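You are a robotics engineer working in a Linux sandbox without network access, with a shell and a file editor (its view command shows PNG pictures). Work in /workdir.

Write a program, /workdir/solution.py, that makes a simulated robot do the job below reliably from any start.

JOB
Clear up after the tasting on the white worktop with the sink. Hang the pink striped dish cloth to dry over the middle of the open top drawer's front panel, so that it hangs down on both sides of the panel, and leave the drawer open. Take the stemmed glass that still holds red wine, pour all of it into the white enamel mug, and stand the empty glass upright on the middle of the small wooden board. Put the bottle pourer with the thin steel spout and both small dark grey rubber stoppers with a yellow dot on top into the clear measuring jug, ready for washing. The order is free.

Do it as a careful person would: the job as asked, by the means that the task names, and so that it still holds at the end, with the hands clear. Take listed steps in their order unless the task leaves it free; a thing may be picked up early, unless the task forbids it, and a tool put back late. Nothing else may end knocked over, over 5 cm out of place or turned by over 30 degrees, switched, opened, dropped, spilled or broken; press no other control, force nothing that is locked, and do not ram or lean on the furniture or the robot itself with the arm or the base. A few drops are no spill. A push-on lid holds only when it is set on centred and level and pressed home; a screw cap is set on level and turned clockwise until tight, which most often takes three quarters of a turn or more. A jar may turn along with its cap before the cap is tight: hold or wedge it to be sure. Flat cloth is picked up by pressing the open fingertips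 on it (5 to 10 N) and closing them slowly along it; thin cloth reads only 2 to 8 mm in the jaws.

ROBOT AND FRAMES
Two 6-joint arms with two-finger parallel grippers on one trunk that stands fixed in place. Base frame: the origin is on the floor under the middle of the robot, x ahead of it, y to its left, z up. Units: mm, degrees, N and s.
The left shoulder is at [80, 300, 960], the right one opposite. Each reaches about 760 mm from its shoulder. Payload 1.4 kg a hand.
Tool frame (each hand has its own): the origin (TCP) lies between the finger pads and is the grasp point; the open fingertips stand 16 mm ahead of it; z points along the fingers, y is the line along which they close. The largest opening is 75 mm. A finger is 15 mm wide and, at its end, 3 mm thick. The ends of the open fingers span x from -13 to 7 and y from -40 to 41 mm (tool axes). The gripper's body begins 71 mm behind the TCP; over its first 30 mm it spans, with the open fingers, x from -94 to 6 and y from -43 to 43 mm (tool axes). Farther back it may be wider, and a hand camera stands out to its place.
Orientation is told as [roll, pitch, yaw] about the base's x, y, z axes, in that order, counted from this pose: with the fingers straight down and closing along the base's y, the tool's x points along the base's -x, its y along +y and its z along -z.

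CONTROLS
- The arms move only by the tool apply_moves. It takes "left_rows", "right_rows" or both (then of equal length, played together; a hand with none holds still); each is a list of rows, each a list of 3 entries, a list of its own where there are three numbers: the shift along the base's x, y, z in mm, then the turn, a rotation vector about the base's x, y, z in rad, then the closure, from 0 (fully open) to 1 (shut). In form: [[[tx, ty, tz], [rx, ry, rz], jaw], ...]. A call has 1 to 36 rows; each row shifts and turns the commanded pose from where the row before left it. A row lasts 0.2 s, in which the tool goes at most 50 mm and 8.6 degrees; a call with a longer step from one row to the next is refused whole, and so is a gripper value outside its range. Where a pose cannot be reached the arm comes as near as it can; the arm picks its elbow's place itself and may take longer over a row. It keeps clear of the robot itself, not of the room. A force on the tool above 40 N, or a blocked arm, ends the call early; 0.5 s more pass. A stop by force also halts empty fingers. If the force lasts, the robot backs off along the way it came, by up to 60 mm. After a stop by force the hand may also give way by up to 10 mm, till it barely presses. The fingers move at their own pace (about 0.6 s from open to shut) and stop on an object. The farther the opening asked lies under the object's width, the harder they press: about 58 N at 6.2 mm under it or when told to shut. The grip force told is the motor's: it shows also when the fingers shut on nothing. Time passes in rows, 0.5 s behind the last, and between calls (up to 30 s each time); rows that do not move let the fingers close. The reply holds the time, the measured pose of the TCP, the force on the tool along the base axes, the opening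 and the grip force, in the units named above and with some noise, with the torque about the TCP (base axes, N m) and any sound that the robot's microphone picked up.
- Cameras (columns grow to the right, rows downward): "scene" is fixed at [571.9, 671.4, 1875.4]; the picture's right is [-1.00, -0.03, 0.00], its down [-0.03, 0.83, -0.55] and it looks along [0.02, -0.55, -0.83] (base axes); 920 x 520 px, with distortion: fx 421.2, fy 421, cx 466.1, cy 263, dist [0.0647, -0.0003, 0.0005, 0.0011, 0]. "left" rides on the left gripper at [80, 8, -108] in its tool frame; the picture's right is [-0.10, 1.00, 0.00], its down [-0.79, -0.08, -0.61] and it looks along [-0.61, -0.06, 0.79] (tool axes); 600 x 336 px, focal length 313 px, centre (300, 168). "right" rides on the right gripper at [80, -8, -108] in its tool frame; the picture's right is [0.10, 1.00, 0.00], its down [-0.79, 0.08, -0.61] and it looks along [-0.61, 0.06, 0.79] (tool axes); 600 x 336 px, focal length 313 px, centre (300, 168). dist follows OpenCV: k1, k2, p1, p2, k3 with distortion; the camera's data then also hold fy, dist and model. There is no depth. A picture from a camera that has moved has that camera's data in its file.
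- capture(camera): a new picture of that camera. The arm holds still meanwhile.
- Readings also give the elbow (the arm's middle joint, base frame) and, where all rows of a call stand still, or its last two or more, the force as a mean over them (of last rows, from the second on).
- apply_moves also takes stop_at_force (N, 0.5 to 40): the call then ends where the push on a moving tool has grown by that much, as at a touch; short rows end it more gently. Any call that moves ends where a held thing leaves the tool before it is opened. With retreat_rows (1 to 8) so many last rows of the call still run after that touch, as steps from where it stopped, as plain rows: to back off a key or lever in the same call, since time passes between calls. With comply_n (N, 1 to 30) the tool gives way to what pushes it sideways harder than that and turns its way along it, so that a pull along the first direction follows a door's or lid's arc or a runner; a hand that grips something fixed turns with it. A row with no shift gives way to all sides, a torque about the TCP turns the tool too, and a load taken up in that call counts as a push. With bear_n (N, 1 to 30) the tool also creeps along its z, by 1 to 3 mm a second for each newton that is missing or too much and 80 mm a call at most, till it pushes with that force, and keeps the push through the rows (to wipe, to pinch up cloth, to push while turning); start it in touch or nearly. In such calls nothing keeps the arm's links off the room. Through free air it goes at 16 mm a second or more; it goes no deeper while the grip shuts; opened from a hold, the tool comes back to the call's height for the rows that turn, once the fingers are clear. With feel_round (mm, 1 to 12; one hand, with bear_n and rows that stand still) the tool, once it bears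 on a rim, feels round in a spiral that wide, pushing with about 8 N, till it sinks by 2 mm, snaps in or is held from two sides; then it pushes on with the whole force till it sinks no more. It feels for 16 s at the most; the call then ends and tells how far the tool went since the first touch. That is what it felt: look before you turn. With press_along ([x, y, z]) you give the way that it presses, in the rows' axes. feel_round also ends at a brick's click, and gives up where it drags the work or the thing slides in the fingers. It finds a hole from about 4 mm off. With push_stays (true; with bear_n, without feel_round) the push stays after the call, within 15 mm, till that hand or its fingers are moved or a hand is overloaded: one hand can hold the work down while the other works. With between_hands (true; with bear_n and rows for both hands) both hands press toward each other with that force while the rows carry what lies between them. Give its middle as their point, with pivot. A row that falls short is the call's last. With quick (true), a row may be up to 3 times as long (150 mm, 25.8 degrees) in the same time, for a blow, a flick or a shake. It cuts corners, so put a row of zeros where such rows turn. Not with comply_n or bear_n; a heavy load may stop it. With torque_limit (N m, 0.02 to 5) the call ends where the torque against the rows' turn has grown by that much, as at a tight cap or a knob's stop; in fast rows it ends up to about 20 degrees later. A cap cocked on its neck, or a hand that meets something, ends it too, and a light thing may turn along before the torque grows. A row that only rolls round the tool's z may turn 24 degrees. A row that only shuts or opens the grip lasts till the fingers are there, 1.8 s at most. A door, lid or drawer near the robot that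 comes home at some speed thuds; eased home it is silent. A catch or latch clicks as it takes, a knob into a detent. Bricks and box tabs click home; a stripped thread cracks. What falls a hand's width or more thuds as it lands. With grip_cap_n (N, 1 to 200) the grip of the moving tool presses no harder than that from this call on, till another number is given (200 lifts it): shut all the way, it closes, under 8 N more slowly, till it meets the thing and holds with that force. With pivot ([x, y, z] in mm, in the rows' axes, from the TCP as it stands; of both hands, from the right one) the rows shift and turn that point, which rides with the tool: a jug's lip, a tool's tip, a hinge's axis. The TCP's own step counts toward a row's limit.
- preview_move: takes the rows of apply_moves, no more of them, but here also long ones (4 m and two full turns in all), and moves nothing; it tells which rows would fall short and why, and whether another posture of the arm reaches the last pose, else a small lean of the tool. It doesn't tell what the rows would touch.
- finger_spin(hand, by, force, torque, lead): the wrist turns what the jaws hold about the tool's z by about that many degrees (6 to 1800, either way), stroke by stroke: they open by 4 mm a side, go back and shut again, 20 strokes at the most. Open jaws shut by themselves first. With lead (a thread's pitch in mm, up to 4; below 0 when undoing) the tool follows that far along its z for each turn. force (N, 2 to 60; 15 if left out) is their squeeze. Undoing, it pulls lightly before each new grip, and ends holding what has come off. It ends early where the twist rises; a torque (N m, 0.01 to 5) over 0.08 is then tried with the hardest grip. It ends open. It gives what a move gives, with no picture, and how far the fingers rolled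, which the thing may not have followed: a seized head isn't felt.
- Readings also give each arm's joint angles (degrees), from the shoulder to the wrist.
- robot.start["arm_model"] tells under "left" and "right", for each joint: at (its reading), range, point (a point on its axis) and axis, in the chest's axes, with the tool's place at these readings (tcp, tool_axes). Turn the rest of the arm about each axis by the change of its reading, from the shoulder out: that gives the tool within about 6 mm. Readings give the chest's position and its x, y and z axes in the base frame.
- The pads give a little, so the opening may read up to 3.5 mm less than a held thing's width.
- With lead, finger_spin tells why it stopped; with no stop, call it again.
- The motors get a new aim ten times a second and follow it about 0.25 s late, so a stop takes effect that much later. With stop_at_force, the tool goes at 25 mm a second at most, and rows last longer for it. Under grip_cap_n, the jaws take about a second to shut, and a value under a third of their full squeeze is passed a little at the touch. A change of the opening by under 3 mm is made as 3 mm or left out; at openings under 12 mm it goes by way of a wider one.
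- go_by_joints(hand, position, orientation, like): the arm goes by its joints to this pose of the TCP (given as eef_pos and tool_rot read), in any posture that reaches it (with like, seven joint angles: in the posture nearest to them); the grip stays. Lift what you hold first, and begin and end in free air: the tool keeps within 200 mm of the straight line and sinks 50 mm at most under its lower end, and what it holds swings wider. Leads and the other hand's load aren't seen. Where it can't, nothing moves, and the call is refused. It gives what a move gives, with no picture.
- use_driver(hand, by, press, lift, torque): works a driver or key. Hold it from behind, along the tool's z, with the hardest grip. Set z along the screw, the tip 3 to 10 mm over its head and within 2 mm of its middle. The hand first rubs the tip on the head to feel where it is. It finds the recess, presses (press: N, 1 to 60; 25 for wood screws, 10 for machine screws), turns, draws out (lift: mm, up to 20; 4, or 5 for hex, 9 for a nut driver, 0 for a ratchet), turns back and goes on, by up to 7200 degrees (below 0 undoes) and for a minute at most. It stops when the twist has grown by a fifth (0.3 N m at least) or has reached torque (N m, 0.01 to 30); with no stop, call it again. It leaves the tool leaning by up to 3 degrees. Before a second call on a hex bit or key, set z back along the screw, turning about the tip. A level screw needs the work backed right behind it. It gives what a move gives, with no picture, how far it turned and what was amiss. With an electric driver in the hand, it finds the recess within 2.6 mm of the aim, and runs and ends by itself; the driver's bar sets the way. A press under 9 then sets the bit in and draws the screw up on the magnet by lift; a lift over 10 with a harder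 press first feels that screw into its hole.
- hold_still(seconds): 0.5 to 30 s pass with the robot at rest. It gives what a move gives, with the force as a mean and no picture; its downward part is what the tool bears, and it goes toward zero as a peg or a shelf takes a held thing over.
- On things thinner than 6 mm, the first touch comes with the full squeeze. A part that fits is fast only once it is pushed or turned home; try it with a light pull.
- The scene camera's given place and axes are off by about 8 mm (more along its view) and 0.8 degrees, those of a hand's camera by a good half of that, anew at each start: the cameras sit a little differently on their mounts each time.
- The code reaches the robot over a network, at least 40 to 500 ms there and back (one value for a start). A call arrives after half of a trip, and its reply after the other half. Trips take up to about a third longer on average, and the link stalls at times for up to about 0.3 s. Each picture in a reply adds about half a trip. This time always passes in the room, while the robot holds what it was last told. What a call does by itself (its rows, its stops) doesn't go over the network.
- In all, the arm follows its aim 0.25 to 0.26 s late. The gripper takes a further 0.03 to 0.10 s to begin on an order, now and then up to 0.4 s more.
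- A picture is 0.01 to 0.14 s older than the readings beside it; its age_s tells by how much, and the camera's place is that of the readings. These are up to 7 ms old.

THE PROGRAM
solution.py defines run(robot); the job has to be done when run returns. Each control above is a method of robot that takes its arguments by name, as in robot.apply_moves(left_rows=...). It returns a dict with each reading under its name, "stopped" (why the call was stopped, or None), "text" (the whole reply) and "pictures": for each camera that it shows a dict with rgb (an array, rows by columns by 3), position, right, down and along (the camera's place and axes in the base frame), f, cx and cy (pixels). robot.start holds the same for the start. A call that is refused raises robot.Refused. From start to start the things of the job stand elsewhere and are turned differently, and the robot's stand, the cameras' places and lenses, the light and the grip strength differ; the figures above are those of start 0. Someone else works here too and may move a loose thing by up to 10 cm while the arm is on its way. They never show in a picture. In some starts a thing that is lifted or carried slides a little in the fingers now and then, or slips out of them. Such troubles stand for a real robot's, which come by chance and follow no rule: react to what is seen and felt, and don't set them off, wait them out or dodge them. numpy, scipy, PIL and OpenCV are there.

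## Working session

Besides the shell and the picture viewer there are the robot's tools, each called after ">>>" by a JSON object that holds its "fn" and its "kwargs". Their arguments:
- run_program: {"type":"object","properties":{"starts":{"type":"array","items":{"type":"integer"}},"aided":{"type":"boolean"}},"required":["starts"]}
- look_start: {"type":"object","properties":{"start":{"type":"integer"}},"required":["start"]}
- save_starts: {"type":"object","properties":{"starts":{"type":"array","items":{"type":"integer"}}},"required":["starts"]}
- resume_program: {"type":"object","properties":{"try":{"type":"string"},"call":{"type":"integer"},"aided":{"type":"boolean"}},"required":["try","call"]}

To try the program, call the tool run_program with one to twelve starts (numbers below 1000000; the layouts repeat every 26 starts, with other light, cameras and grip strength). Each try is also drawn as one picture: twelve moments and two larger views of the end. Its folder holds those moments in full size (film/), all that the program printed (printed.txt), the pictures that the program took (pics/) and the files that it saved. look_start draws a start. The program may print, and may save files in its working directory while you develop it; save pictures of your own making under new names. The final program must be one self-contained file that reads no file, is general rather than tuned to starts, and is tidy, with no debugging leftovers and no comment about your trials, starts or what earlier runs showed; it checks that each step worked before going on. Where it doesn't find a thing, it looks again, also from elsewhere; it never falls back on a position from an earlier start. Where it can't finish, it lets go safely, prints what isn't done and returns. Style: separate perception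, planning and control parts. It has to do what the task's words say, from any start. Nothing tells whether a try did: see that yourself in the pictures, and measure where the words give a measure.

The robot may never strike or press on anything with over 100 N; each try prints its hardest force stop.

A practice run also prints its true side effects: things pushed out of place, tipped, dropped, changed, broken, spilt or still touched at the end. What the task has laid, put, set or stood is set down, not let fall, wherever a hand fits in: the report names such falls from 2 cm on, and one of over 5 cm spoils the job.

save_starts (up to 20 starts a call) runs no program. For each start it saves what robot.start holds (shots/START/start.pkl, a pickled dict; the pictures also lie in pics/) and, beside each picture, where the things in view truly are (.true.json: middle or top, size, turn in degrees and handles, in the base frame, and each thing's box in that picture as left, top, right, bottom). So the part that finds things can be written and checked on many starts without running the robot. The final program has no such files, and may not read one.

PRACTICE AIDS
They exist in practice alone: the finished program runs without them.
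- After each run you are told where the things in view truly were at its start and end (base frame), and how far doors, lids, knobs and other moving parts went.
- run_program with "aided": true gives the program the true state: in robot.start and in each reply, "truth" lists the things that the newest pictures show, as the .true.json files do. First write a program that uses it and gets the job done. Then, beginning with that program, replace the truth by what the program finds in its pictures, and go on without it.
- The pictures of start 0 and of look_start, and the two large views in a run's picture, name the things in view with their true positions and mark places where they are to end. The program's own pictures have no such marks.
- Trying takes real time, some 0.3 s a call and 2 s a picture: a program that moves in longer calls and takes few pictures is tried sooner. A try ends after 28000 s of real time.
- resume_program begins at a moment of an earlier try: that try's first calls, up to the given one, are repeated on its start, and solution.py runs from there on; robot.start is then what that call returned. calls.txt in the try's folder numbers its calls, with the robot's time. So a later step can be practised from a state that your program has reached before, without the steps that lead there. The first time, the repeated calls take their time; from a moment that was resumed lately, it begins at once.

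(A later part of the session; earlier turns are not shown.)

```bash
cd /workdir; cat src/f_job.py
```

```text
# ======================================================================================
# The job
# ======================================================================================

def look_poses(*places):
    return [Pose(place[:3], tool_rotation(*place[3:])) for place in places]


LEFT_LOOKS = look_poses((400, 300, 1090, 0, 28), (440, 440, 1070, 8, 36), (470, 350, 1030, 22, 34),
                        (490, 280, 990, 0, 40), (480, 200, 1060, -8, 40), (450, 80, 1050, -14, 38),
                        (470, 230, 1010, -10, 66))
LEFT_SECOND_LOOKS = look_poses((450, 130, 1080, 15, 40), (450, 370, 1090, -18, 40), (440, 520, 1060, -5, 40),
                               (430, 420, 1080, 28, 38))
RIGHT_LOOKS = look_poses((360, -260, 1000, 0, 12), (350, -200, 1090, 8, 26), (490, -220, 1040, 8, 34),
                         (420, -80, 1080, 30, 34), (500, -150, 1060, 42, 42))
RIGHT_SECOND_LOOKS = look_poses((440, -330, 1070, 0, 34), (370, -150, 1010, -8, 14),
                                (450, -120, 1070, -5, 36))
SHORT_LOOKS = LEFT_LOOKS[1:5]
WATCHING_LOOKS = look_poses((490, -160, 1060, 42, 42), (420, -90, 1080, 30, 34), (540, -240, 1050, 50, 44))
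RESTING_POSES = {"left": LEFT_LOOKS[0], "right": Pose((380, -300, 1080), tool_rotation(0, 26))}
SMALL_PARTS = (STOPPER, STOPPER, POURER)
LANDMARKS = (GLASS, MUG, BOARD) + SMALL_PARTS
ALL_THINGS = Counter(shape.name for shape in LANDMARKS + (JUG,))
RELEASE_OPENING = 41.0
WINE_WEIGHT = 0.7
ATTEMPTS = 6

Grip = namedtuple("Grip", "opening narrowest widest force weight")
GRIPS = {"glass": Grip(FULL_OPENING, 54.0, 68.0, 30.0, 1.3),
         "stopper": Grip(52.0, 15.0, 38.0, 25.0, 0.2),
         "pourer": Grip(52.0, 4.0, 38.0, 25.0, 0.2)}


class Job:
    """Runs the steps, keeps track of where the things are, and checks what each step did."""

    def __init__(self, robot):
        self.robot = robot
        self.left, self.right = Hand(robot, "left"), Hand(robot, "right")
        self.room = None
        self.taken_from, self.in_jug = None, Counter()
        self.was_tilted, self.poured = False, False

    # ---- looking round ----

    def look_from(self, hand, poses):
        views = []
        for pose in poses:
            if views or self.room is None:
                hand.move(pose, speed=40.0, swing=8.0)
            else:
                hand.travel(pose, self.room)
            views.append(hand.look())
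        return views

    def get_bearings(self):
        """Calibrate both arms on the room and the things, and find the furniture."""
        for hand in (self.left, self.right):
            hand.move(Pose(hand.arm.home_pose.position + [-12.0, 0.0, 115.0], tool_rotation(0, 12)))
        left_views = self.look_from(self.left, LEFT_LOOKS)
        self.left.move(LEFT_LOOKS[0])
        right_views = self.look_from(self.right, RIGHT_LOOKS)
        fingertips = calibrate_arm(self.left.arm, left_views)
        rough = find_things(left_views, find_worktop_edge(left_views), LANDMARKS)
        fit_arm(self.left.arm, left_views, fingertips, 0.4, sight_things(left_views, rough), 10.0)
        front_x = find_worktop_edge(left_views)
        landmarks = find_things(left_views, front_x, LANDMARKS)
        fingertips = calibrate_arm(self.right.arm, right_views)
        fit_arm(self.right.arm, right_views, fingertips, 0.4, sight_things(right_views, landmarks), 1.5)
        self.room = Room(front_x, None, landmarks + find_things(left_views, front_x, (JUG,)))
        panel = find_panel(right_views, front_x)
        if not panel.is_seen:
            panel = find_panel(right_views + self.look_from(self.right, RIGHT_SECOND_LOOKS), front_x)
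        self.room.panel = panel.foot if panel.is_seen else None

    def survey(self, poses):
        """Find the things on the worktop anew, looking from further places if one is missing."""
        room, views = self.room, []
        shapes = [JUG, MUG, BOARD] + [GLASS] * (not self.poured) + list(SMALL_PARTS)
        kept = [thing for thing in room.things if thing.shape is EMPTY_GLASS]
        for looks in (poses, LEFT_SECOND_LOOKS):
            views += self.look_from(self.left, looks)
            room.things = kept + find_things(views, room.front_x, shapes)
            for name in filter(FALLEN.get, self.take_stock().elements()):
                self.update(None, find_fallen(name, views, room.front_x, room.things))
            if not self.take_stock():
                break
        return views

    def take_stock(self):
        """The things that are missing; a part that is seen outside no longer counts as in the jug."""
        known = filter(None, self.room.things + [self.left.held])
        unseen = ALL_THINGS - Counter(thing.shape.name for thing in known)
        self.in_jug &= unseen
        return unseen - self.in_jug

    def thing(self, name):
        found = [thing for thing in self.room.things if thing.shape.name == name]
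        if not found:
            raise StepFailed(f"the {name} was not found")
        return found[0]

    def update(self, old, new):
        self.room.things = [thing for thing in self.room.things + [new] if thing not in (old, None)]

    def confirm(self, thing):
        """The shift from where a thing was found to where the left hand sees it from close by."""
        seen = sight(self.left.look(), thing, 12.0)
        shift = seen.foot - thing.foot
        if not seen.is_seen or np.linalg.norm(shift) > 11.0:
            raise StepFailed(f"the {thing.shape.name} is no longer where it was found")
        return shift

    def stayed(self, thing):
        """Whether the right hand's camera shows a thing in its place; if not, it is found anew."""
        views = [self.right.look(self.left)]
        if is_in_place(thing, views[0]):
            return True
        for pose in WATCHING_LOOKS[::-1]:
            self.right.move(pose)
            views.append(self.right.look(self.left))
        found = find_things(views, self.room.front_x, [thing.shape])
        if not found:
            raise StepFailed(f"the {thing.shape.name} is no longer in sight")
        if ground_distance(found[0].foot, thing.foot) < 10.0:
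            return True
        self.update(thing, found[0])
        return False

    # ---- the cloth ----

    def cloth_hangs(self):
        views = self.look_from(self.right, RIGHT_LOOKS[:1])
        drop, aside = hanging_cloth(views[0], self.room.panel)
        return 60.0 < drop < 215.0 and abs(aside) < 50.0 and Cloth(views, self.room.front_x).share < 0.02

    def hang_cloth(self):
        hand, room = self.right, self.room
        if room.panel is None:
            raise StepFailed("the drawer was not found")
        views = self.look_from(hand, RIGHT_LOOKS[3:0:-1])
        cloth = Cloth(views, room.front_x)
        if cloth.share < 0.6:
            cloth = Cloth(views + self.look_from(hand, RIGHT_SECOND_LOOKS), room.front_x)
        if cloth.share < 0.05:
            raise StepFailed("the cloth was not found on the worktop")
        pinch, way = plan_hang(hand.arm, cloth, room.front_x, room.panel)
        hand.opening = 45.0
        hand.travel(pinch.shifted([-15.0, 0.0, 45.0]), room)
        if not cloth.is_still_there(hand.look()):
            raise StepFailed("the cloth is no longer where it was found")
        hand.move(pinch.shifted(18.0 * UP), speed=10.0, tolerance=3.5)
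        hand.move(pinch.shifted(-3.0 * UP), speed=5.0)
        hand.press(6.5)
        width = hand.set_opening(0.0, rows=12)
        hand.press(0.0)
        hand.move(pinch.shifted([-8.0, 0.0, 22.0]), speed=8.0, load=0.4)
        if min(width, hand.width) < 0.8:
            raise StepFailed("the fingers shut on nothing")
        hand.move(*way, speed=10.0)
        hand.let_go(60.0, rows=3)
        hand.move(hand.goal.shifted([-18.0, 0.0, 35.0]), RIGHT_LOOKS[0], speed=15.0)
        hand.opening = FULL_OPENING
        if not self.cloth_hangs():
            raise StepFailed("the cloth does not hang over the middle of the panel")

    # ---- gripping ----

    def take(self, thing, before, at, lifted):
        """Pick a thing up with the left hand, by the poses before, at and after the grip."""
        hand, grip = self.left, GRIPS[thing.shape.name]
        hand.opening = grip.opening
        hand.travel(before, self.room, tolerance=3.5)
        shift = self.confirm(thing)
        if thing.shape.height > 100.0:
            hand.move(before.toward(at, 0.45).shifted(shift), speed=10.0, tolerance=3.0)
            shift = self.confirm(thing)
        hand.move(at.shifted(shift), speed=8.0, tolerance=3.5)
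        if not grip.narrowest < hand.set_opening(0.0, grip_cap_n=grip.force) < grip.widest:
            hand.set_opening(grip.opening)
            hand.move(before.shifted(shift), speed=8.0)
            raise StepFailed(f"the fingers did not close on the {thing.shape.name}")
        hand.hold(Thing(thing.shape, thing.pose.shifted(shift)).seen_from(hand.pose))
        self.taken_from = thing.foot + shift
        self.update(thing, None)
        hand.move(lifted.shifted(shift), speed=8.0, load=grip.weight + WINE_WEIGHT * (thing.shape is GLASS))

    def plan_put_down(self, place):
        hand = self.left
        opening = GRIPS[hand.held.shape.name].opening
        return plan_set_down(hand.arm, self.room, hand.held, hand.width, opening, place)

    def put_down(self, down, back):
        """Lower what the left hand holds until it stands, let go and draw back."""
        hand = self.left
        hand.move(down.shifted(-2.0 * UP), speed=4.0)
        hand.press(0.6)
        if hand.miss[2] > 8.0:
            hand.move(hand.goal.shifted((hand.miss[2] - 4.0) * UP), speed=4.0)
        thing = hand.held.carried_by(down)
        self.update(None, thing)
        hand.let_go(GRIPS[thing.shape.name].opening, rows=4)
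        hand.move(back.shifted(max(0.0, hand.pose.position[2] - back.position[2]) * UP), speed=10.0)
        return thing

    def put_back(self):
        """Stand what the left hand holds where it was taken from."""
        hand = self.left
        over, down, back = self.plan_put_down(self.taken_from)
        if ground_distance(hand.goal.position, over.position) > 25.0:
            hand.travel(over, self.room, level=True, speed=12.0, swing=4.0)
        self.put_down(down, back)

    def deal_with_slip(self):
        """Put down a thing that has slid far in the fingers, so that it can be taken anew."""
        hand = self.left
        hand.wait(1.0)
        if hand.width < 3.0:
            lost = hand.held.carried_by(hand.pose)
            self.update(None, standing(lost.shape, lost.foot))
            hand.let_go(GRIPS[lost.shape.name].opening)
        else:
            hand.hold(slid_down(hand.held, hand.width))
            self.put_back()

    # ---- the glass ----

    def examine_glass(self):
        """See how the glass sits in the fingers, and whether it holds wine."""
        hand = self.left
        view = hand.look()
        seen = sight_in_hand(view, Thing(EMPTY_GLASS, hand.held.pose), hand.pose)
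        wine = colour_in([view], "black", seen.carried_by(hand.pose), (70.0, 74.0, 78.0), 10.0)
        self.poured = self.was_tilted and wine < 0.08
        hand.held = Thing(EMPTY_GLASS if self.poured else GLASS, seen.pose)

    def pour(self):
        hand, empty_weight = self.left, GRIPS["glass"].weight
        for _ in range(ATTEMPTS):
            mug, held = self.thing("mug"), hand.held
            poses = plan_pour(hand.arm, self.room, held, hand.width, mug)
            hand.travel(poses[0], self.room, level=True, speed=12.0, swing=4.0, tolerance=4.0)
            self.examine_glass()
            if self.stayed(mug) and np.linalg.norm(hand.held.top - held.top) < 6.0:
                break
        else:
            raise StepFailed("the glass does not come to rest over the mug")
        way_back = poses[:1]
        try:
            for pose in poses[1:3]:
                hand.move(pose, speed=8.0, swing=3.0, tolerance=5.0)
                way_back.insert(0, pose)
            for pose in poses[3:]:
                hand.move(pose, speed=8.0, swing=2.0, load=max(empty_weight, hand.load - 0.12), tolerance=7.0)
                hand.wait(0.8)
                way_back.insert(0, pose)
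            hand.wait(3.0)
            self.was_tilted = True
        finally:
            hand.move(*way_back, speed=12.0, swing=4.0)

    def set_glass_on_board(self):
        hand = self.left
        for _ in range(ATTEMPTS):
            board, held = self.thing("board"), hand.held
            over, down, back = self.plan_put_down(board.top)
            hand.travel(over, self.room, level=True, speed=15.0, swing=4.0, tolerance=3.0)
            self.examine_glass()
            if not self.poured:
                raise StepFailed("there is still wine in the glass")
            if self.stayed(board) and np.linalg.norm(hand.held.foot - held.foot) < 5.0:
                break
        else:
            raise StepFailed("the glass does not come to rest over the board")
        glass = self.put_down(down, back)
        seen = search_round(standing(EMPTY_GLASS, glass.foot, board.top[2]),
                            [hand.look(self.right), self.right.look(hand)], 45.0, 1.5)
        if not seen.is_seen:
            raise StepFailed("the glass is not seen standing on the board")
        self.update(glass, seen)
        if ground_distance(seen.foot, board.foot) > ground_distance(glass.foot, board.foot) + 15.0:
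            raise StepFailed("the glass does not stand on the middle of the board")

    def empty_glass(self):
        hand = self.left
        self.right.travel(WATCHING_LOOKS[0], self.room)
        if hand.held is None:
            glass, board, _ = map(self.thing, ("glass", "board", "mug"))
            self.take(glass, *plan_glass_grip(hand.arm, self.room, glass, board))
            self.examine_glass()
        if not self.poured:
            self.pour()
        self.set_glass_on_board()

    # ---- the small parts ----

    def take_a_part(self):
        """Pick up the first small part, from the right, that is free or is hemmed in only by its like."""
        parts = [thing for thing in self.room.things if thing.shape.name in FALLEN]
        parts.sort(key=lambda part: part.foot[1])
        trouble = StepFailed("a small part was not found")
        for room, part in product((self.room, self.room.without(*parts)), parts):
            try:
                poses = plan_pick(self.left.arm, room, part, GRIPS[part.shape.name].opening)
            except StepFailed as blocked:
                trouble = blocked
            else:
                return self.take(part, *poses)
        raise trouble

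    def drop_in_jug(self):
        hand, jug = self.left, self.thing("jug")
        hand.travel(plan_look_at_jug(hand.arm, jug), self.room, speed=20.0)
        if not is_in_place(jug, hand.look()):
            raise StepFailed("the jug is no longer where it was found")
        over, inside = plan_release_in_jug(hand.arm, self.room, jug, hand.held, hand.width, RELEASE_OPENING)
        hand.travel(over, self.room, speed=20.0, tolerance=4.0)
        hand.move(over.toward(inside, 0.6), speed=8.0, tolerance=4.0)
        hand.move(inside, speed=5.0)
        self.in_jug[hand.held.shape.name] += 1
        hand.let_go(RELEASE_OPENING, rows=2)
        hand.wait(0.5)
        hand.move(over, speed=8.0, tolerance=6.0)

    def collect_parts(self):
        hand = self.left
        for _ in range(2 * len(SMALL_PARTS)):
            if hand.held is None:
                hand.opening = FULL_OPENING
                views = self.survey(SHORT_LOOKS)
                jug = self.thing("jug")
                if self.in_jug and colour_in(views, "dim", jug, (10.0, 18.0, 26.0), 36.0) < 0.2:
                    self.in_jug.clear()
                    raise StepFailed("the jug is empty")
                if sum(self.in_jug.values()) == len(SMALL_PARTS):
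                    return
                self.take_a_part()
            self.drop_in_jug()
        raise StepFailed("the parts do not stay in the jug")

    # ---- the whole ----

    def recover(self, hand, afresh):
        """After a step went wrong: see to what the hand holds, and find where the things are now."""
        if hand.has_slipped:
            self.deal_with_slip()
        elif afresh and hand.held is not None:
            self.put_back()
        if hand.held is None:
            hand.let_go(max(hand.opening, RELEASE_OPENING))
        if hand is self.left and (hand.held is None or hand.held.shape.name != GLASS.name):
            self.survey(LEFT_LOOKS[:6])

    def attempt(self, step, hand=None):
        """Do a step, beginning it again where it goes wrong; returns whether it is done."""
        for count in range(ATTEMPTS):
            try:
                if count and hand:
                    self.recover(hand, afresh=count == ATTEMPTS // 2)
                step()
                return True
            except (StepFailed, self.robot.Refused) as trouble:
                print(f"Trouble: {trouble}.")
        return False

    def withdraw(self, hand):
        """Put back whatever the hand still holds, and take it clear of the worktop."""
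        if hand.held is not None:
            self.put_back()
        hand.let_go(max(hand.opening, RELEASE_OPENING))
        hand.travel(RESTING_POSES[hand.side], self.room)

    def run(self):
        """Do the job; returns what is not done."""
        steps = {"hanging the cloth over the drawer's panel": (self.hang_cloth, self.right),
                 "emptying the glass and standing it on the board": (self.empty_glass, self.left),
                 "putting the pourer and the stoppers into the jug": (self.collect_parts, self.left)}
        if not self.attempt(self.get_bearings):
            return list(steps)
        undone = []
        for what, (step, hand) in steps.items():
            if not self.attempt(step, hand):
                undone.append(what)
                self.attempt(partial(self.withdraw, hand), hand)
        for hand in (self.left, self.right):
            self.attempt(partial(self.withdraw, hand), hand)
        return undone


def run(robot):
    undone = Job(robot).run()
    print("Not done: " + "; ".join(undone) + "." if undone else "The job is done.")
```

```bash
cd /workdir; cat src/c_find.py
```

```text
# ======================================================================================
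# Perception: finding the things
# ======================================================================================

JUG_LEANS = [(x, y, 0) for x in (-1.2, 0, 1.2) for y in (-2.4, -1.2, 0, 1.2)]


def colour_masks(rgb):
    """Where a picture shows each colour of interest, judged against the white of the worktop."""
    smooth = cv2.GaussianBlur(rgb, (0, 0), 0.7).astype(np.float32)
    bright = smooth.max(2)
    pale = (bright - smooth.min(2) < 0.25 * bright) & (bright > 70)
    white = np.percentile(smooth[pale], 80, axis=0) if pale.sum() > 2000 else np.array([210, 200, 190])
    hue, saturation, value = cv2.split(cv2.cvtColor(smooth / np.float32(white), cv2.COLOR_RGB2HSV))
    red = (hue > 335) | (hue < 16)
    groove = cv2.morphologyEx(cv2.dilate(-value, np.ones((5, 5))), cv2.MORPH_TOPHAT, np.ones((11, 11)))
    return {
        "dark": (value < 0.45) & (saturation * value < 0.08),
        "black": value < 0.22,
        "dim": value < 0.7,
        "light": value > 0.42,
        "line": groove > 0.3,
        "wine": (value < 0.36) & (saturation > 0.35) & red,
        "white": (value > 0.55) & (saturation < 0.16),
        "yellow": (hue > 28) & (hue < 64) & (saturation > 0.38) & (value > 0.35),
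        "wood": (hue > 17) & (hue < 42) & (saturation > 0.33) & (value > 0.42),
        "pink": ((hue > 315) | (hue < 2)) & (saturation > 0.12) & (saturation < 0.6) & (value > 0.42),
    }


def edge_fields(rgb):
    """Edge directions as doubled angles, with faint and strong edges weighted nearly alike."""
    levels = cv2.GaussianBlur(np.log(rgb.astype(np.float32) + 25.0), (0, 0), 0.8)
    gx, gy = cv2.Scharr(levels, cv2.CV_32F, 1, 0), cv2.Scharr(levels, cv2.CV_32F, 0, 1)
    energy = (gx * gx + gy * gy).sum(2)
    field = np.dstack([(gy * gy - gx * gx).sum(2), -2 * (gx * gy).sum(2)])
    floor = 3.0 * np.median(energy) + 1e-4
    sharp = field / (energy + floor)[..., None]
    crisp = field / (cv2.dilate(energy, np.ones((5, 5))) + floor)[..., None]
    field = 0.4 * sharp + 0.6 * crisp
    surround = cv2.GaussianBlur(field, (0, 0), 7.0)
    return {"sharp": cv2.GaussianBlur(field, (0, 0), 0.9) - 0.7 * surround,
            "broad": 1.6 * (cv2.GaussianBlur(field, (0, 0), 2.6) - 0.7 * surround)}


def sample(image, pixels):
    """Values of a float image at pixels of shape (rows, columns, 2)."""
    return cv2.remap(image, pixels.astype(np.float32), None, cv2.INTER_LINEAR)


def evidence(shape, view, rotation, places, field):
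    """For each place: summed edge agreement, edge points in sight, and the same per colour."""
    points, directions = shape.outline((view.pose.position - places) @ rotation)
    points = points @ rotation.T + places[:, None]
    pixels = view.project(points)
    dx, dy = np.moveaxis(view.project(points + directions @ rotation.T) - pixels, -1, 0)
    found = sample(view.edges[field], pixels)
    agreement = found[..., 0] * (dx * dx - dy * dy) + found[..., 1] * 2 * dx * dy
    agreement /= dx * dx + dy * dy + 1e-9
    seen = view.shows(pixels)
    parts = [((agreement * seen).mean(1), seen.mean(1))]
    for colour, spots in shape.patches():
        pixels = view.project(spots @ rotation.T + places[:, None])
        seen = view.shows(pixels)
        parts.append(((sample(view.colours[colour], pixels) * seen).mean(1), seen.mean(1)))
    return np.array(parts)


def match(shape, views, rotation, places, field="sharp"):
    """How well the shape at each place agrees with the pictures, from 0 to about 1."""
    total = sum(evidence(shape, view, rotation, places, field) for view in views)
    means = total[:, 0] / np.maximum(total[:, 1] + 0.04 * len(views), 0.6)
    return means[0] * np.prod(np.minimum(0.3 + means[1:], 1.0), axis=0)


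def grid(*axes):
    return np.stack(np.meshgrid(*axes, indexing="ij"), -1).reshape(-1, len(axes))


def refine(thing, views, reach=8.0, turns=((0, 0, 0),)):
    """The best match within reach of the thing's place, trying these turns about its middle too."""
    best = Thing(thing.shape, thing.pose, -1.0)
    for span in (reach, reach / 3):
        steps, middle = np.linspace(-span, span, 9), best.middle
        for rotation in (turn(swing) @ thing.pose.rotation for swing in turns):
            foot = on_level(middle - rotation[:, 2] * thing.shape.height / 2, thing.foot[2])
            places = foot + grid(steps, steps, [0.0])
            scores = match(thing.shape, views, rotation, places)
            if scores.max() > best.match:
                best = Thing(thing.shape, Pose(places[scores.argmax()], rotation), scores.max())
    return best


def sight(view, thing, reach=8.0):
    """The thing, shifted across the line of sight to where one picture shows it."""
    line = unit(thing.middle - view.pose.position)
    sideways = unit(np.cross(line, view.pose.rotation[:, 1]))
    steps = np.linspace(-reach, reach, 29)
    places = thing.foot + grid(steps, steps) @ [sideways, np.cross(line, sideways)]
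    scores = match(thing.shape, [view], thing.pose.rotation, places)
    return Thing(thing.shape, Pose(places[scores.argmax()], thing.pose.rotation), scores.max())


def sight_in_hand(view, held, tool):
    """A held thing in the tool's frame, slid down or out of the fingers if a picture clearly shows so."""
    shifts = grid(np.arange(-4.0, 33.0), [-1.0, 0.0, 1.0], np.arange(-4.0, 13.0, 2.0))
    pose = tool @ held.pose
    scores = match(held.shape, [view], pose.rotation, pose.position + shifts @ tool.rotation.T)
    scores *= 1.0 - 0.015 * np.abs(shifts[:, 2])
    unmoved = scores[np.abs(shifts).max(1) <= 2.0].max()
    if scores.max() < max(1.3 * unmoved, held.shape.least_match):
        return held
    return Thing(held.shape, held.pose.shifted(shifts[scores.argmax()] * [1, 0, 1]))


def slid_down(held, width):
    """A held thing in the tool's frame, slid down its axis until it fits between the fingers."""
    if isinstance(held.shape, Fallen):
        return held
    slides = np.arange(held.shape.height)
    radii = np.interp(held.pose.to_local(np.zeros(3))[2] + slides, *held.shape.profile.T, right=0.0)
    slide = slides[np.argmax(2.0 * radii <= width + 1.5)]
    return Thing(held.shape, held.pose.shifted(-slide * held.pose.rotation[:, 2]))


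def search_round(thing, views, reach, step, least=0.0):
    """The best match on the thing's level, between least and reach from its place."""
    steps = np.arange(-reach, reach + step / 2, step)
    shifts = grid(steps, steps, [0.0])
    places = thing.foot + shifts[np.linalg.norm(shifts, axis=1) >= least]
    scores = match(thing.shape, views, thing.pose.rotation, places)
    return Thing(thing.shape, Pose(places[scores.argmax()], thing.pose.rotation), scores.max())


def is_in_place(thing, view):
    """Whether a picture shows the thing where it was found, and nothing more like it nearby."""
    here = refine(thing, [view])
    return here.is_seen and here.match > search_round(thing, [view], 120.0, 3.0, 14.0).match


def share_in_sight(view, thing):
    return evidence(thing.shape, view, thing.pose.rotation, thing.foot[None], "sharp")[0, 1, 0]


def sight_things(views, things):
    """Where each picture shows each thing that it has well in sight, as sightings for fit_arm."""
    pairs = [(view, thing, sight(view, thing)) for view, thing in product(views, things)
             if share_in_sight(view, thing) > 0.7]
    return [(view, thing, thing.middle, view.project(seen.middle))
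            for view, thing, seen in pairs if seen.match > 0.18]


def candidates(shape, views, places, rotations=(np.eye(3),), count=4, apart=20.0):
    """The best few matches among these places and rotations, refined, the best first."""
    scores = np.array([match(shape, views, rotation, places, "broad") for rotation in rotations])
    found = []
    for _ in range(count):
        which, where = np.unravel_index(scores.argmax(), scores.shape)
        found.append(refine(Thing(shape, Pose(places[where], rotations[which])), views))
        scores[:, np.linalg.norm(places - places[where], axis=1) < apart] = -np.inf
    return sorted(found, key=lambda thing: -thing.match)


def colour_share(views, colour, points):
    """For each point, the share of the pictures with it in sight that show the colour there."""
    hits, sights = 0.0, 0.0
    for view in views:
        pixels = view.project(points)
        seen = view.shows(pixels)
        hits = hits + seen * sample(view.colours[colour], pixels)
        sights = sights + seen
    return hits / np.maximum(sights, 1.0)


def worktop_places(front_x, step):
    """Places on the part of the worktop that the left arm serves."""
    return grid(np.arange(front_x, front_x + 330.0, step), np.arange(-170.0, 640.0, step), [WORKTOP_Z])


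def with_colour(shape, views, places):
    """Those places where the pictures show the shape's last colour mark, or the likeliest."""
    if not shape.patches():
        return places
    colour, spots = shape.patches()[-1]
    shares = colour_share(views, colour, places[:, None] + spots).mean(1)
    return places[shares >= 0.25 * shares.max()]


def is_clear(shape, places, taken):
    """For each place, whether the shape has room there beside the things taken."""
    clear = np.ones(places.shape[:-1], bool)
    for other in taken:
        apart = np.linalg.norm(places[..., :2] - other.foot[:2], axis=-1)
        clear &= (apart > 0.8 * (shape.radius + other.shape.radius)) | (other.shape is BOARD)
    return clear


def free_places(shape, views, front_x, taken):
    """Places on the worktop that show the shape's colour and are clear of the things taken."""
    places = with_colour(shape, views, worktop_places(front_x, 3.0 if shape.radius < 20 else 5.0))
    return places[is_clear(shape, places, taken)]


def find_round(shape, views, front_x, taken=()):
    """The best match for a round thing that stands on the worktop."""
    places = free_places(shape, views, front_x, taken)
    if len(places) == 0:
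        return standing(shape, np.zeros(2), match=0.0)
    found = candidates(shape, views, places)[0]
    return refine(found, views, 5.0, JUG_LEANS) if shape is JUG else found


def find_fallen(name, views, front_x, taken):
    """A small part that has tipped over: as it lies if that shows, else as a lump of its size, else None."""
    lumps = candidates(LUMPS[name], views, free_places(LUMPS[name], views, front_x, taken), count=6)
    steps = np.arange(-9.0, 10.0, 3.0)
    places = np.vstack([lump.foot + grid(steps, steps, [0.0]) for lump in lumps])
    rotations = [turn(yaw * UP) for yaw in range(0, 360, 20)]
    found = [thing for shape in FALLEN[name] for thing in candidates(shape, views, places, rotations, 3)]
    best = max(found, key=lambda thing: thing.match)
    best = refine(best, views, 4.0, [yaw * UP for yaw in range(-18, 19, 6)])
    loose = [lump for lump in lumps if colour_in(views, "white", lump, (0.0,), 40.0) > 0.45]
    return next((part for part in [best] + loose if part.is_seen and is_clear(part.shape, part.foot, taken)),
                None)


def find_board(views, front_x):
    places = worktop_places(front_x, 6.0)
    wood = colour_share(views, "wood", places[:, None] + BOARD.height * UP)[:, 0] > 0.6
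    if not wood.any():
        return standing(BOARD, np.zeros(2), match=0.0)
    near = places[np.linalg.norm(places - np.median(places[wood], axis=0), axis=1) < 30.0]
    board = candidates(BOARD, views, near, [turn(yaw * UP) for yaw in range(0, 180, 5)], count=1)[0]
    return refine(board, views, turns=[yaw * UP for yaw in (-3, -2, -1, 0, 1, 2, 3)])


def find_worktop_edge(views):
    places = grid(np.arange(520.0, 680.0, 1.0), [0.0], [WORKTOP_Z])
    return float(places[match(WORKTOP_EDGE, views, np.eye(3), places).argmax(), 0])


def find_panel(views, front_x):
    """The open drawer's front panel; its foot is the middle of its top edge."""
    places = grid(np.arange(front_x - 220.0, front_x - 30.0, 4.0), np.arange(-420.0, 0.0, 4.0), [PANEL_TOP_Z])
    return candidates(PANEL, views, places)[0]


def find_things(views, front_x, shapes):
    """Those of the shapes that the pictures show standing on the worktop."""
    things = []
    for shape in shapes:
        thing = find_board(views, front_x) if shape is BOARD else find_round(shape, views, front_x, things)
        if thing.is_seen:
            things.append(thing)
    return things


class Cloth:
    """The part of the cloth that lies on the worktop, as the points that it covers."""

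    STEP = 4.0

    def __init__(self, views, front_x):
        xs, ys = np.arange(front_x - 22.0, front_x + 440.0, self.STEP), np.arange(-560.0, 160.0, self.STEP)
        self.grid = grid(xs, ys, [WORKTOP_Z + 1.0]).reshape(len(xs), len(ys), 3)
        self.worktop = self.grid[..., 0] > front_x
        cover = cv2.medianBlur(self._pink(views).astype(np.uint8), 3)
        cover = cv2.morphologyEx(cover, cv2.MORPH_CLOSE, np.ones((9, 9)))
        count, labels, sizes, _ = cv2.connectedComponentsWithStats(cover)
        self.mask = labels == (1 + sizes[1:, cv2.CC_STAT_AREA].argmax() if count > 1 else -1)
        self.points = self.grid[self.mask]
        self.share = len(self.points) * self.STEP ** 2 / CLOTH_LENGTH ** 2

    def _pink(self, views):
        return (colour_share(views, "pink", self.grid) > 0.5) & self.worktop

    def is_still_there(self, view):
        """Whether a near picture shows it where it was found."""
        near = np.linalg.norm(self.grid - view.pose.position, axis=2) < 330.0
        near &= view.shows(view.project(self.grid))
        core = near & (cv2.erode(self.mask.astype(np.uint8), np.ones((7, 7))) > 0)
        outside = cv2.dilate(self.mask.astype(np.uint8), np.ones((7, 7))) == 0
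        pink = near & self._pink([view])
        return pink[core].sum() >= 0.5 * core.sum() and pink[outside].sum() < 0.06 * pink.sum()

    def front_edge(self):
        """The middle of its near edge, the heading into it from there, and its length that way."""
        centre, size, angle = cv2.minAreaRect(self.points[:, :2].astype(np.float32))
        quarters = round(angle / 90.0)
        yaw, length = angle - 90.0 * quarters, size[quarters % 2]
        return on_level(centre, WORKTOP_Z) - heading(yaw) * length / 2, yaw, length


def hanging_cloth(view, panel):
    """How far the cloth hangs down the panel's front, and how far its middle is from the panel's."""
    drops, sides = np.arange(6.0, 260.0, 4.0), np.arange(-300.0, 300.0, 4.0)
    points = panel + grid(-drops, sides, [0.0])[:, ::-1].reshape(len(drops), len(sides), 3)
    points[..., 0] -= np.minimum(12.0 + 0.55 * drops, 55.0)[:, None]
    pink = colour_share([view], "pink", points) > 0.5
    rows, columns = np.nonzero(pink & (pink.sum(1) > 10)[:, None])
    if len(rows) < 100:
        return 0.0, 0.0
    return float(drops[rows.max()]), float(np.mean(np.percentile(sides[columns], (2, 98))))


def colour_in(views, colour, thing, heights, radius):
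    """The share of a disc round a thing's axis, at these heights, that shows the colour."""
    steps = np.linspace(-radius, radius, 9)
    points = grid(steps, steps, heights)
    points = thing.pose.to_world(points[np.hypot(points[:, 0], points[:, 1]) <= radius])
    return float(colour_share(views, colour, points[None]).mean())
```

```bash
cd /workdir; cat src/e_ctrl.py; cat x5.py src/dev_log.py
```

```text
# ======================================================================================
# Control
# ======================================================================================

class Hand:
    """Moves one arm in the room's frame and takes pictures with its camera.

    The joints are soft, so each is led beyond its goal: by its friction in the way it turns,
    by what the load bends it, and by a trim that takes up the rest. An arm that rests far behind
    its aim counts as blocked, so a long lead is eased off at the end of a move.
    """

    MAX_ROWS = 36
    MAX_LEAD, MAX_RESTING_LEAD = 42.0, 62.0
    SAG_LOAD = 0.3
    FRICTION = np.array([0.2, 0.7, 0.4, 0.35, 0.25, 0.3])
    GIVE = np.array([0.7, 0.7, 0.7, 4.0, 5.0, 5.0])

    def __init__(self, robot, side):
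        self.robot, self.side = robot, side
        self.arm = ArmModel(robot.start, side)
        self.opening, self.load = FULL_OPENING, 0.0
        self.held, self.held_width, self.has_slipped = None, 0.0, False
        self._take_in(robot.start)
        self._start_afresh()

    @property
    def pose(self):
        """Where the tool truly is."""
        return self.arm.tool_at(self.joints)

    @property
    def goal(self):
        """Where the tool was last sent."""
        return self.arm.tool_at(self.goal_joints)

    @property
    def miss(self):
        """The shift from the tool's goal to where it is."""
        return self.pose.position - self.goal.position

    def _start_afresh(self):
        """Go on from where the tool stands, as the robot does after a stop."""
        self.goal_joints, self.trim = self.joints.copy(), np.zeros(6)
        self.way = np.clip(self._bend() / self.FRICTION, -1.0, 1.0)
        self.aim, self.aim_is_sent = self._aim(), False

    def _send_aim(self):
        """Name the aim outright: rows only shift the robot's command, and a stop resets that."""
        angles = Rotation.from_matrix(self.aim.rotation @ FINGERS_DOWN).as_euler("xyz", degrees=True)
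        with suppress(self.robot.Refused):
            self._take_in(self.robot.go_by_joints(
                hand=self.side, position=self.aim.position.tolist(), orientation=angles.tolist(),
                like=np.insert(self.joints, ArmModel.FIXED_JOINT, 0.0).tolist()))
            self.aim_is_sent = True

    def _take_in(self, reply):
        self.reading = read_pose(reply, self.side)
        near = np.array(reply[self.side + "_joint angles"])[ArmModel.JOINTS]
        self.joints = self.arm.joints_of(self.reading, near)
        self.width = reply[self.side + "_width"]
        self.force = np.array(reply.get(self.side + "_mean force", reply[self.side + "_force"]))

    def _bend(self):
        return self.GIVE * self.arm.torques(self.goal_joints, self.load + self.SAG_LOAD)

    def _aim(self, friction=FRICTION):
        """The pose to ask for, as the robot reads it, so that the joints come to their goal."""
        joints = self.goal_joints + friction * self.way - self._bend() + self.trim
        return self.arm.reading_at(np.clip(joints, *self.arm.limits.T))

    def _play(self, aims, **options):
        """Send the arm through poses as it reads them; returns why it stopped early, if it did."""
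        if not self.aim_is_sent:
            self._send_aim()
        if np.linalg.norm(aims[-1].position - self.goal.position) > self.MAX_RESTING_LEAD:
            aims = aims + [self._aim(friction=0.0)] * 3
        rows = []
        for aim in aims:
            shift, swing = self.aim.step_to(aim)
            parts = int(np.ceil(max(np.linalg.norm(shift) / 48.0, np.linalg.norm(swing) / 8.4, 1e-9)))
            row = [(shift / parts).tolist(), np.radians(swing / parts).tolist(),
                   1.0 - self.opening / FULL_OPENING]
            rows += [row] * parts
            self.aim = aim
        for first in range(0, len(rows), self.MAX_ROWS):
            reply = self.robot.apply_moves(**{self.side + "_rows": rows[first:first + self.MAX_ROWS]},
                                           **options)
            self._take_in(reply)
            stopped = reply["stopped"] or next((key for key in reply if "out of reach" in key), None)
            if self.held is not None:
                self.has_slipped |= self.width < self.held_width - 4.0 or "left the tool" in str(stopped)
            if stopped:
                self._start_afresh()
                return stopped
        return None

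    def follow(self, waypoints, speed=30.0, swing=6.0, load=None, **options):
        """Go through the waypoints, easing in and out; speed and swing are per row."""
        path = joint_path(self.arm, eased_path([self.goal] + list(waypoints), speed, swing),
                          self.goal_joints)
        if path is None:
            raise StepFailed(f"the {self.side} arm cannot reach {np.round(waypoints[-1].position)}")
        aims = []
        for joints in path:
            motion = joints - self.goal_joints
            self.trim *= np.exp(-np.abs(motion[:-1]).max() / 60.0)
            if load is not None:
                self.load += np.clip(load - self.load, -0.6, 0.6)
            self.way, self.goal_joints = np.clip(self.way + motion / 0.2, -1.0, 1.0), joints
            aims.append(self._aim())
        return self._play(aims + aims[-1:], **options)

    def settle(self, tolerance, tries=6):
        """Lead the joints, gently, by what they still lag until the tool is at its goal."""
        for _ in range(tries):
            shift, swing = self.pose.step_to(self.goal)
            if np.linalg.norm(shift) < tolerance and np.linalg.norm(swing) < tolerance / 2:
                break
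            lag, way_before, trim_before = self.goal_joints - self.joints, self.way, self.trim
            way = np.clip(way_before + 2.0 * lag / self.FRICTION, -1.0, 1.0)
            beyond_friction = lag - self.FRICTION * (way - way_before) / 2.0
            for share in (1.0, 0.5, 0.25, 0.0):
                self.way = way_before + share * (way - way_before)
                self.trim = np.clip(trim_before + share * 0.8 * beyond_friction, -4.0, 4.0)
                aim = self._aim()
                if np.linalg.norm(aim.position - self.reading.position) < self.MAX_LEAD:
                    break
            stopped = self._play([self.aim.toward(aim, share) for share in (0.25, 0.55, 0.8, 1.0, 1.0)])
            if stopped or self.has_slipped:
                return stopped
        return "it does not come to its place" if np.linalg.norm(self.miss) > 18.0 else None

    def move(self, *waypoints, tolerance=None, **options):
        """Follow waypoints through free air, and settle at the last if a tolerance is given."""
        stopped = self.follow(waypoints, **options)
        if tolerance and not stopped and not self.has_slipped:
            stopped = self.settle(tolerance)
        if self.has_slipped:
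            raise StepFailed(f"the {self.held.shape.name} slipped in the fingers")
        if stopped:
            raise StepFailed(f"the {self.side} hand was stopped: {stopped}")

    def travel(self, goal, room, level=False, **options):
        """Go to a pose by a way that keeps the hand and what it holds clear of the room."""
        points = hand_points(max(self.width, self.opening), self.held)
        self.move(*plan_transit(self.arm, room, self.goal, goal, points, level), **options)

    def press(self, force):
        """Bear down with about this force (N) where the tool stands."""
        loads = np.linspace(self.load, -force, 2 + int(abs(self.load + force) / 0.8))
        aims = []
        for self.load in loads[1:]:
            aims.append(self._aim())
        self._play(aims + aims[-1:] * 2)

    def set_opening(self, opening, rows=1, **options):
        """Open or shut the fingers in so many steps; returns the width they come to."""
        still = [[0.0, 0.0, 0.0], [0.0, 0.0, 0.0]]
        steps = np.linspace(self.opening, opening, rows + 1)[1:]
        commands = [still + [float(1.0 - step / FULL_OPENING)] for step in list(steps) + [opening] * 2]
        self.opening = opening
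        self._take_in(self.robot.apply_moves(**{self.side + "_rows": commands}, **options))
        return self.width

    def hold(self, thing):
        """Take note of a thing, given in the tool's frame, that the fingers hold as they are now."""
        self.held, self.held_width, self.has_slipped = thing, self.width, False

    def let_go(self, opening, rows=1):
        self.hold(None)
        self.load = 0.0
        if opening != self.opening:
            self.set_opening(opening, rows)

    def wait(self, seconds):
        self._take_in(self.robot.hold_still(seconds=seconds))

    def look(self, other=None):
        """A picture of this hand's camera, with this gripper and the other hand's masked out."""
        picture = self.robot.capture(camera=self.side)["pictures"][self.side]
        self.joints = self.arm.joints_of_picture(picture, self.joints)
        view = View(picture, self.joints.copy(), self.arm.camera_at(self.joints))
        for hand in filter(None, (self, other)):
            for part in gripper_parts(hand.width):
                view.hide(hand.pose.to_world(part), 3)
        return view
def spy(owner, name, show):
    f = getattr(owner, name) if not isinstance(owner, dict) else owner[name]
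    def g(*a, **k):
        r = f(*a, **k); s = show(r, *a)
        if s: print(' #%d' % (len(ROBOT.log) - 1), name, s, file=DETAIL, flush=True)
        return r
    if isinstance(owner, dict): owner[name] = g
    else: setattr(owner, name, g)
def th(t): return f'{t.shape.name}{t.foot.round()}{t.match:.2f}' + (f'(tilt {turn_vector(t.shape.frame.rotation)[1]:.0f} yaw {bearing(t.pose.rotation[:,0]):.0f})' if isinstance(t.shape, Fallen) else '')
def setup(robot):
    global ROBOT, DETAIL; ROBOT = robot; DETAIL = open('detail.txt', 'w'); G = globals()
    def bearings(r, J):
        robot.log[0][2]['cal'] = (J.left.arm.error, J.right.arm.error)
        spy(G, 'sight', lambda r, v, t, *a: f'{t.shape.name} {r.foot - t.foot} {r.match:.2f}')
        return f'{J.room.front_x} {J.room.panel} ' + ' '.join(map(th, J.room.things))
    spy(Job, 'get_bearings', bearings)
    spy(G, 'hanging_cloth', lambda r, *a: r)
    spy(G, 'is_in_place', lambda r, t, v: f'{t.shape.name} {r}')
    spy(G, 'sight_in_hand', lambda r, v, h, t: f'{r.match:.2f} {r.middle - h.middle} {turn_vector(r.pose.rotation @ h.pose.rotation.T)[1]:.0f}')
    spy(Hand, 'set_opening', lambda r, h, *a: f'{r} err {h.pose.position - h.goal.position}')
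    spy(Hand, 'move', lambda r, h, *a: np.linalg.norm(h.pose.position - h.goal.position) > 7 and f'err {h.pose.position - h.goal.position} at {h.goal.position.round()} e{h.joints[2]:.0f}')
    spy(Job, 'survey', lambda r, J, *a: ' '.join(map(th, J.room.things)))
def experiment(robot):
    setup(robot); real_run(robot)


import pickle, time as _time, traceback
np.set_printoptions(precision=1, suppress=True, linewidth=170)
class Logged:
    def __init__(s, robot):
        s.r = robot; s.start = robot.start; s.Refused = robot.Refused; s.log = [('start', {}, robot.start)]
        s.truth = list(robot.start.get('truth') or [])
    def __getattr__(s, name):
        f = getattr(s.r, name)
        def call(**k):
            r = f(**k); s.log.append((name, k, r))
            if r.get('truth'): s.truth = r['truth']
            if r.get('stopped'): print('  [stopped]', len(s.log) - 1, r['stopped'])
            for line in r['text'].split('\n'):
                if any(w in line.lower() for w in ('sound', 'heard', 'microphone', 'short')): print('  [note]', len(s.log) - 1, line[:200])
            return r
        return call
    def save(s):
        pickle.dump(s.log, open('log.pkl', 'wb'))
def true_things(robot, name):
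    return [t for t in robot.truth if t['name'] == name]
real_run = run
def run(robot):
    robot = Logged(robot)
    try: experiment(robot)
    except Exception: traceback.print_exc()
    finally: robot.save()
def dbg(h, tag=''):
    print(tag, 'err', h.pose.position - h.goal.position, 'lagq', h.joints - h.goal_joints, 'trim', h.trim, 'w', h.width, 'F', h.force)
BOARDS = [[717.0, 27.0], [649.0, 60.0], [713.0, 52.0], [705.0, 46.0], [675.0, 41.0], [653.0, 54.0], [691.0, -4.0], [704.0, 34.0], [682.0, 42.0], [641.0, 44.0], [691.0, 33.0], [663.0, -12.0], [689.0, 46.0], [654.0, 53.0], [665.0, 40.0], [669.0, 27.0], [716.0, 46.0], [694.0, 58.0], [643.0, 51.0], [696.0, 40.0], [728.0, 38.0], [663.0, -25.0], [658.0, 42.0], [636.0, 53.0], [688.0, 25.0], [697.0, 21.0]]
def layout(robot):
    b = [t['centre'][:2] for t in robot.start['truth'] if 'lid' in t['name']][0]
    return int(np.linalg.norm(np.array(BOARDS) - b, axis=1).argmin())
```

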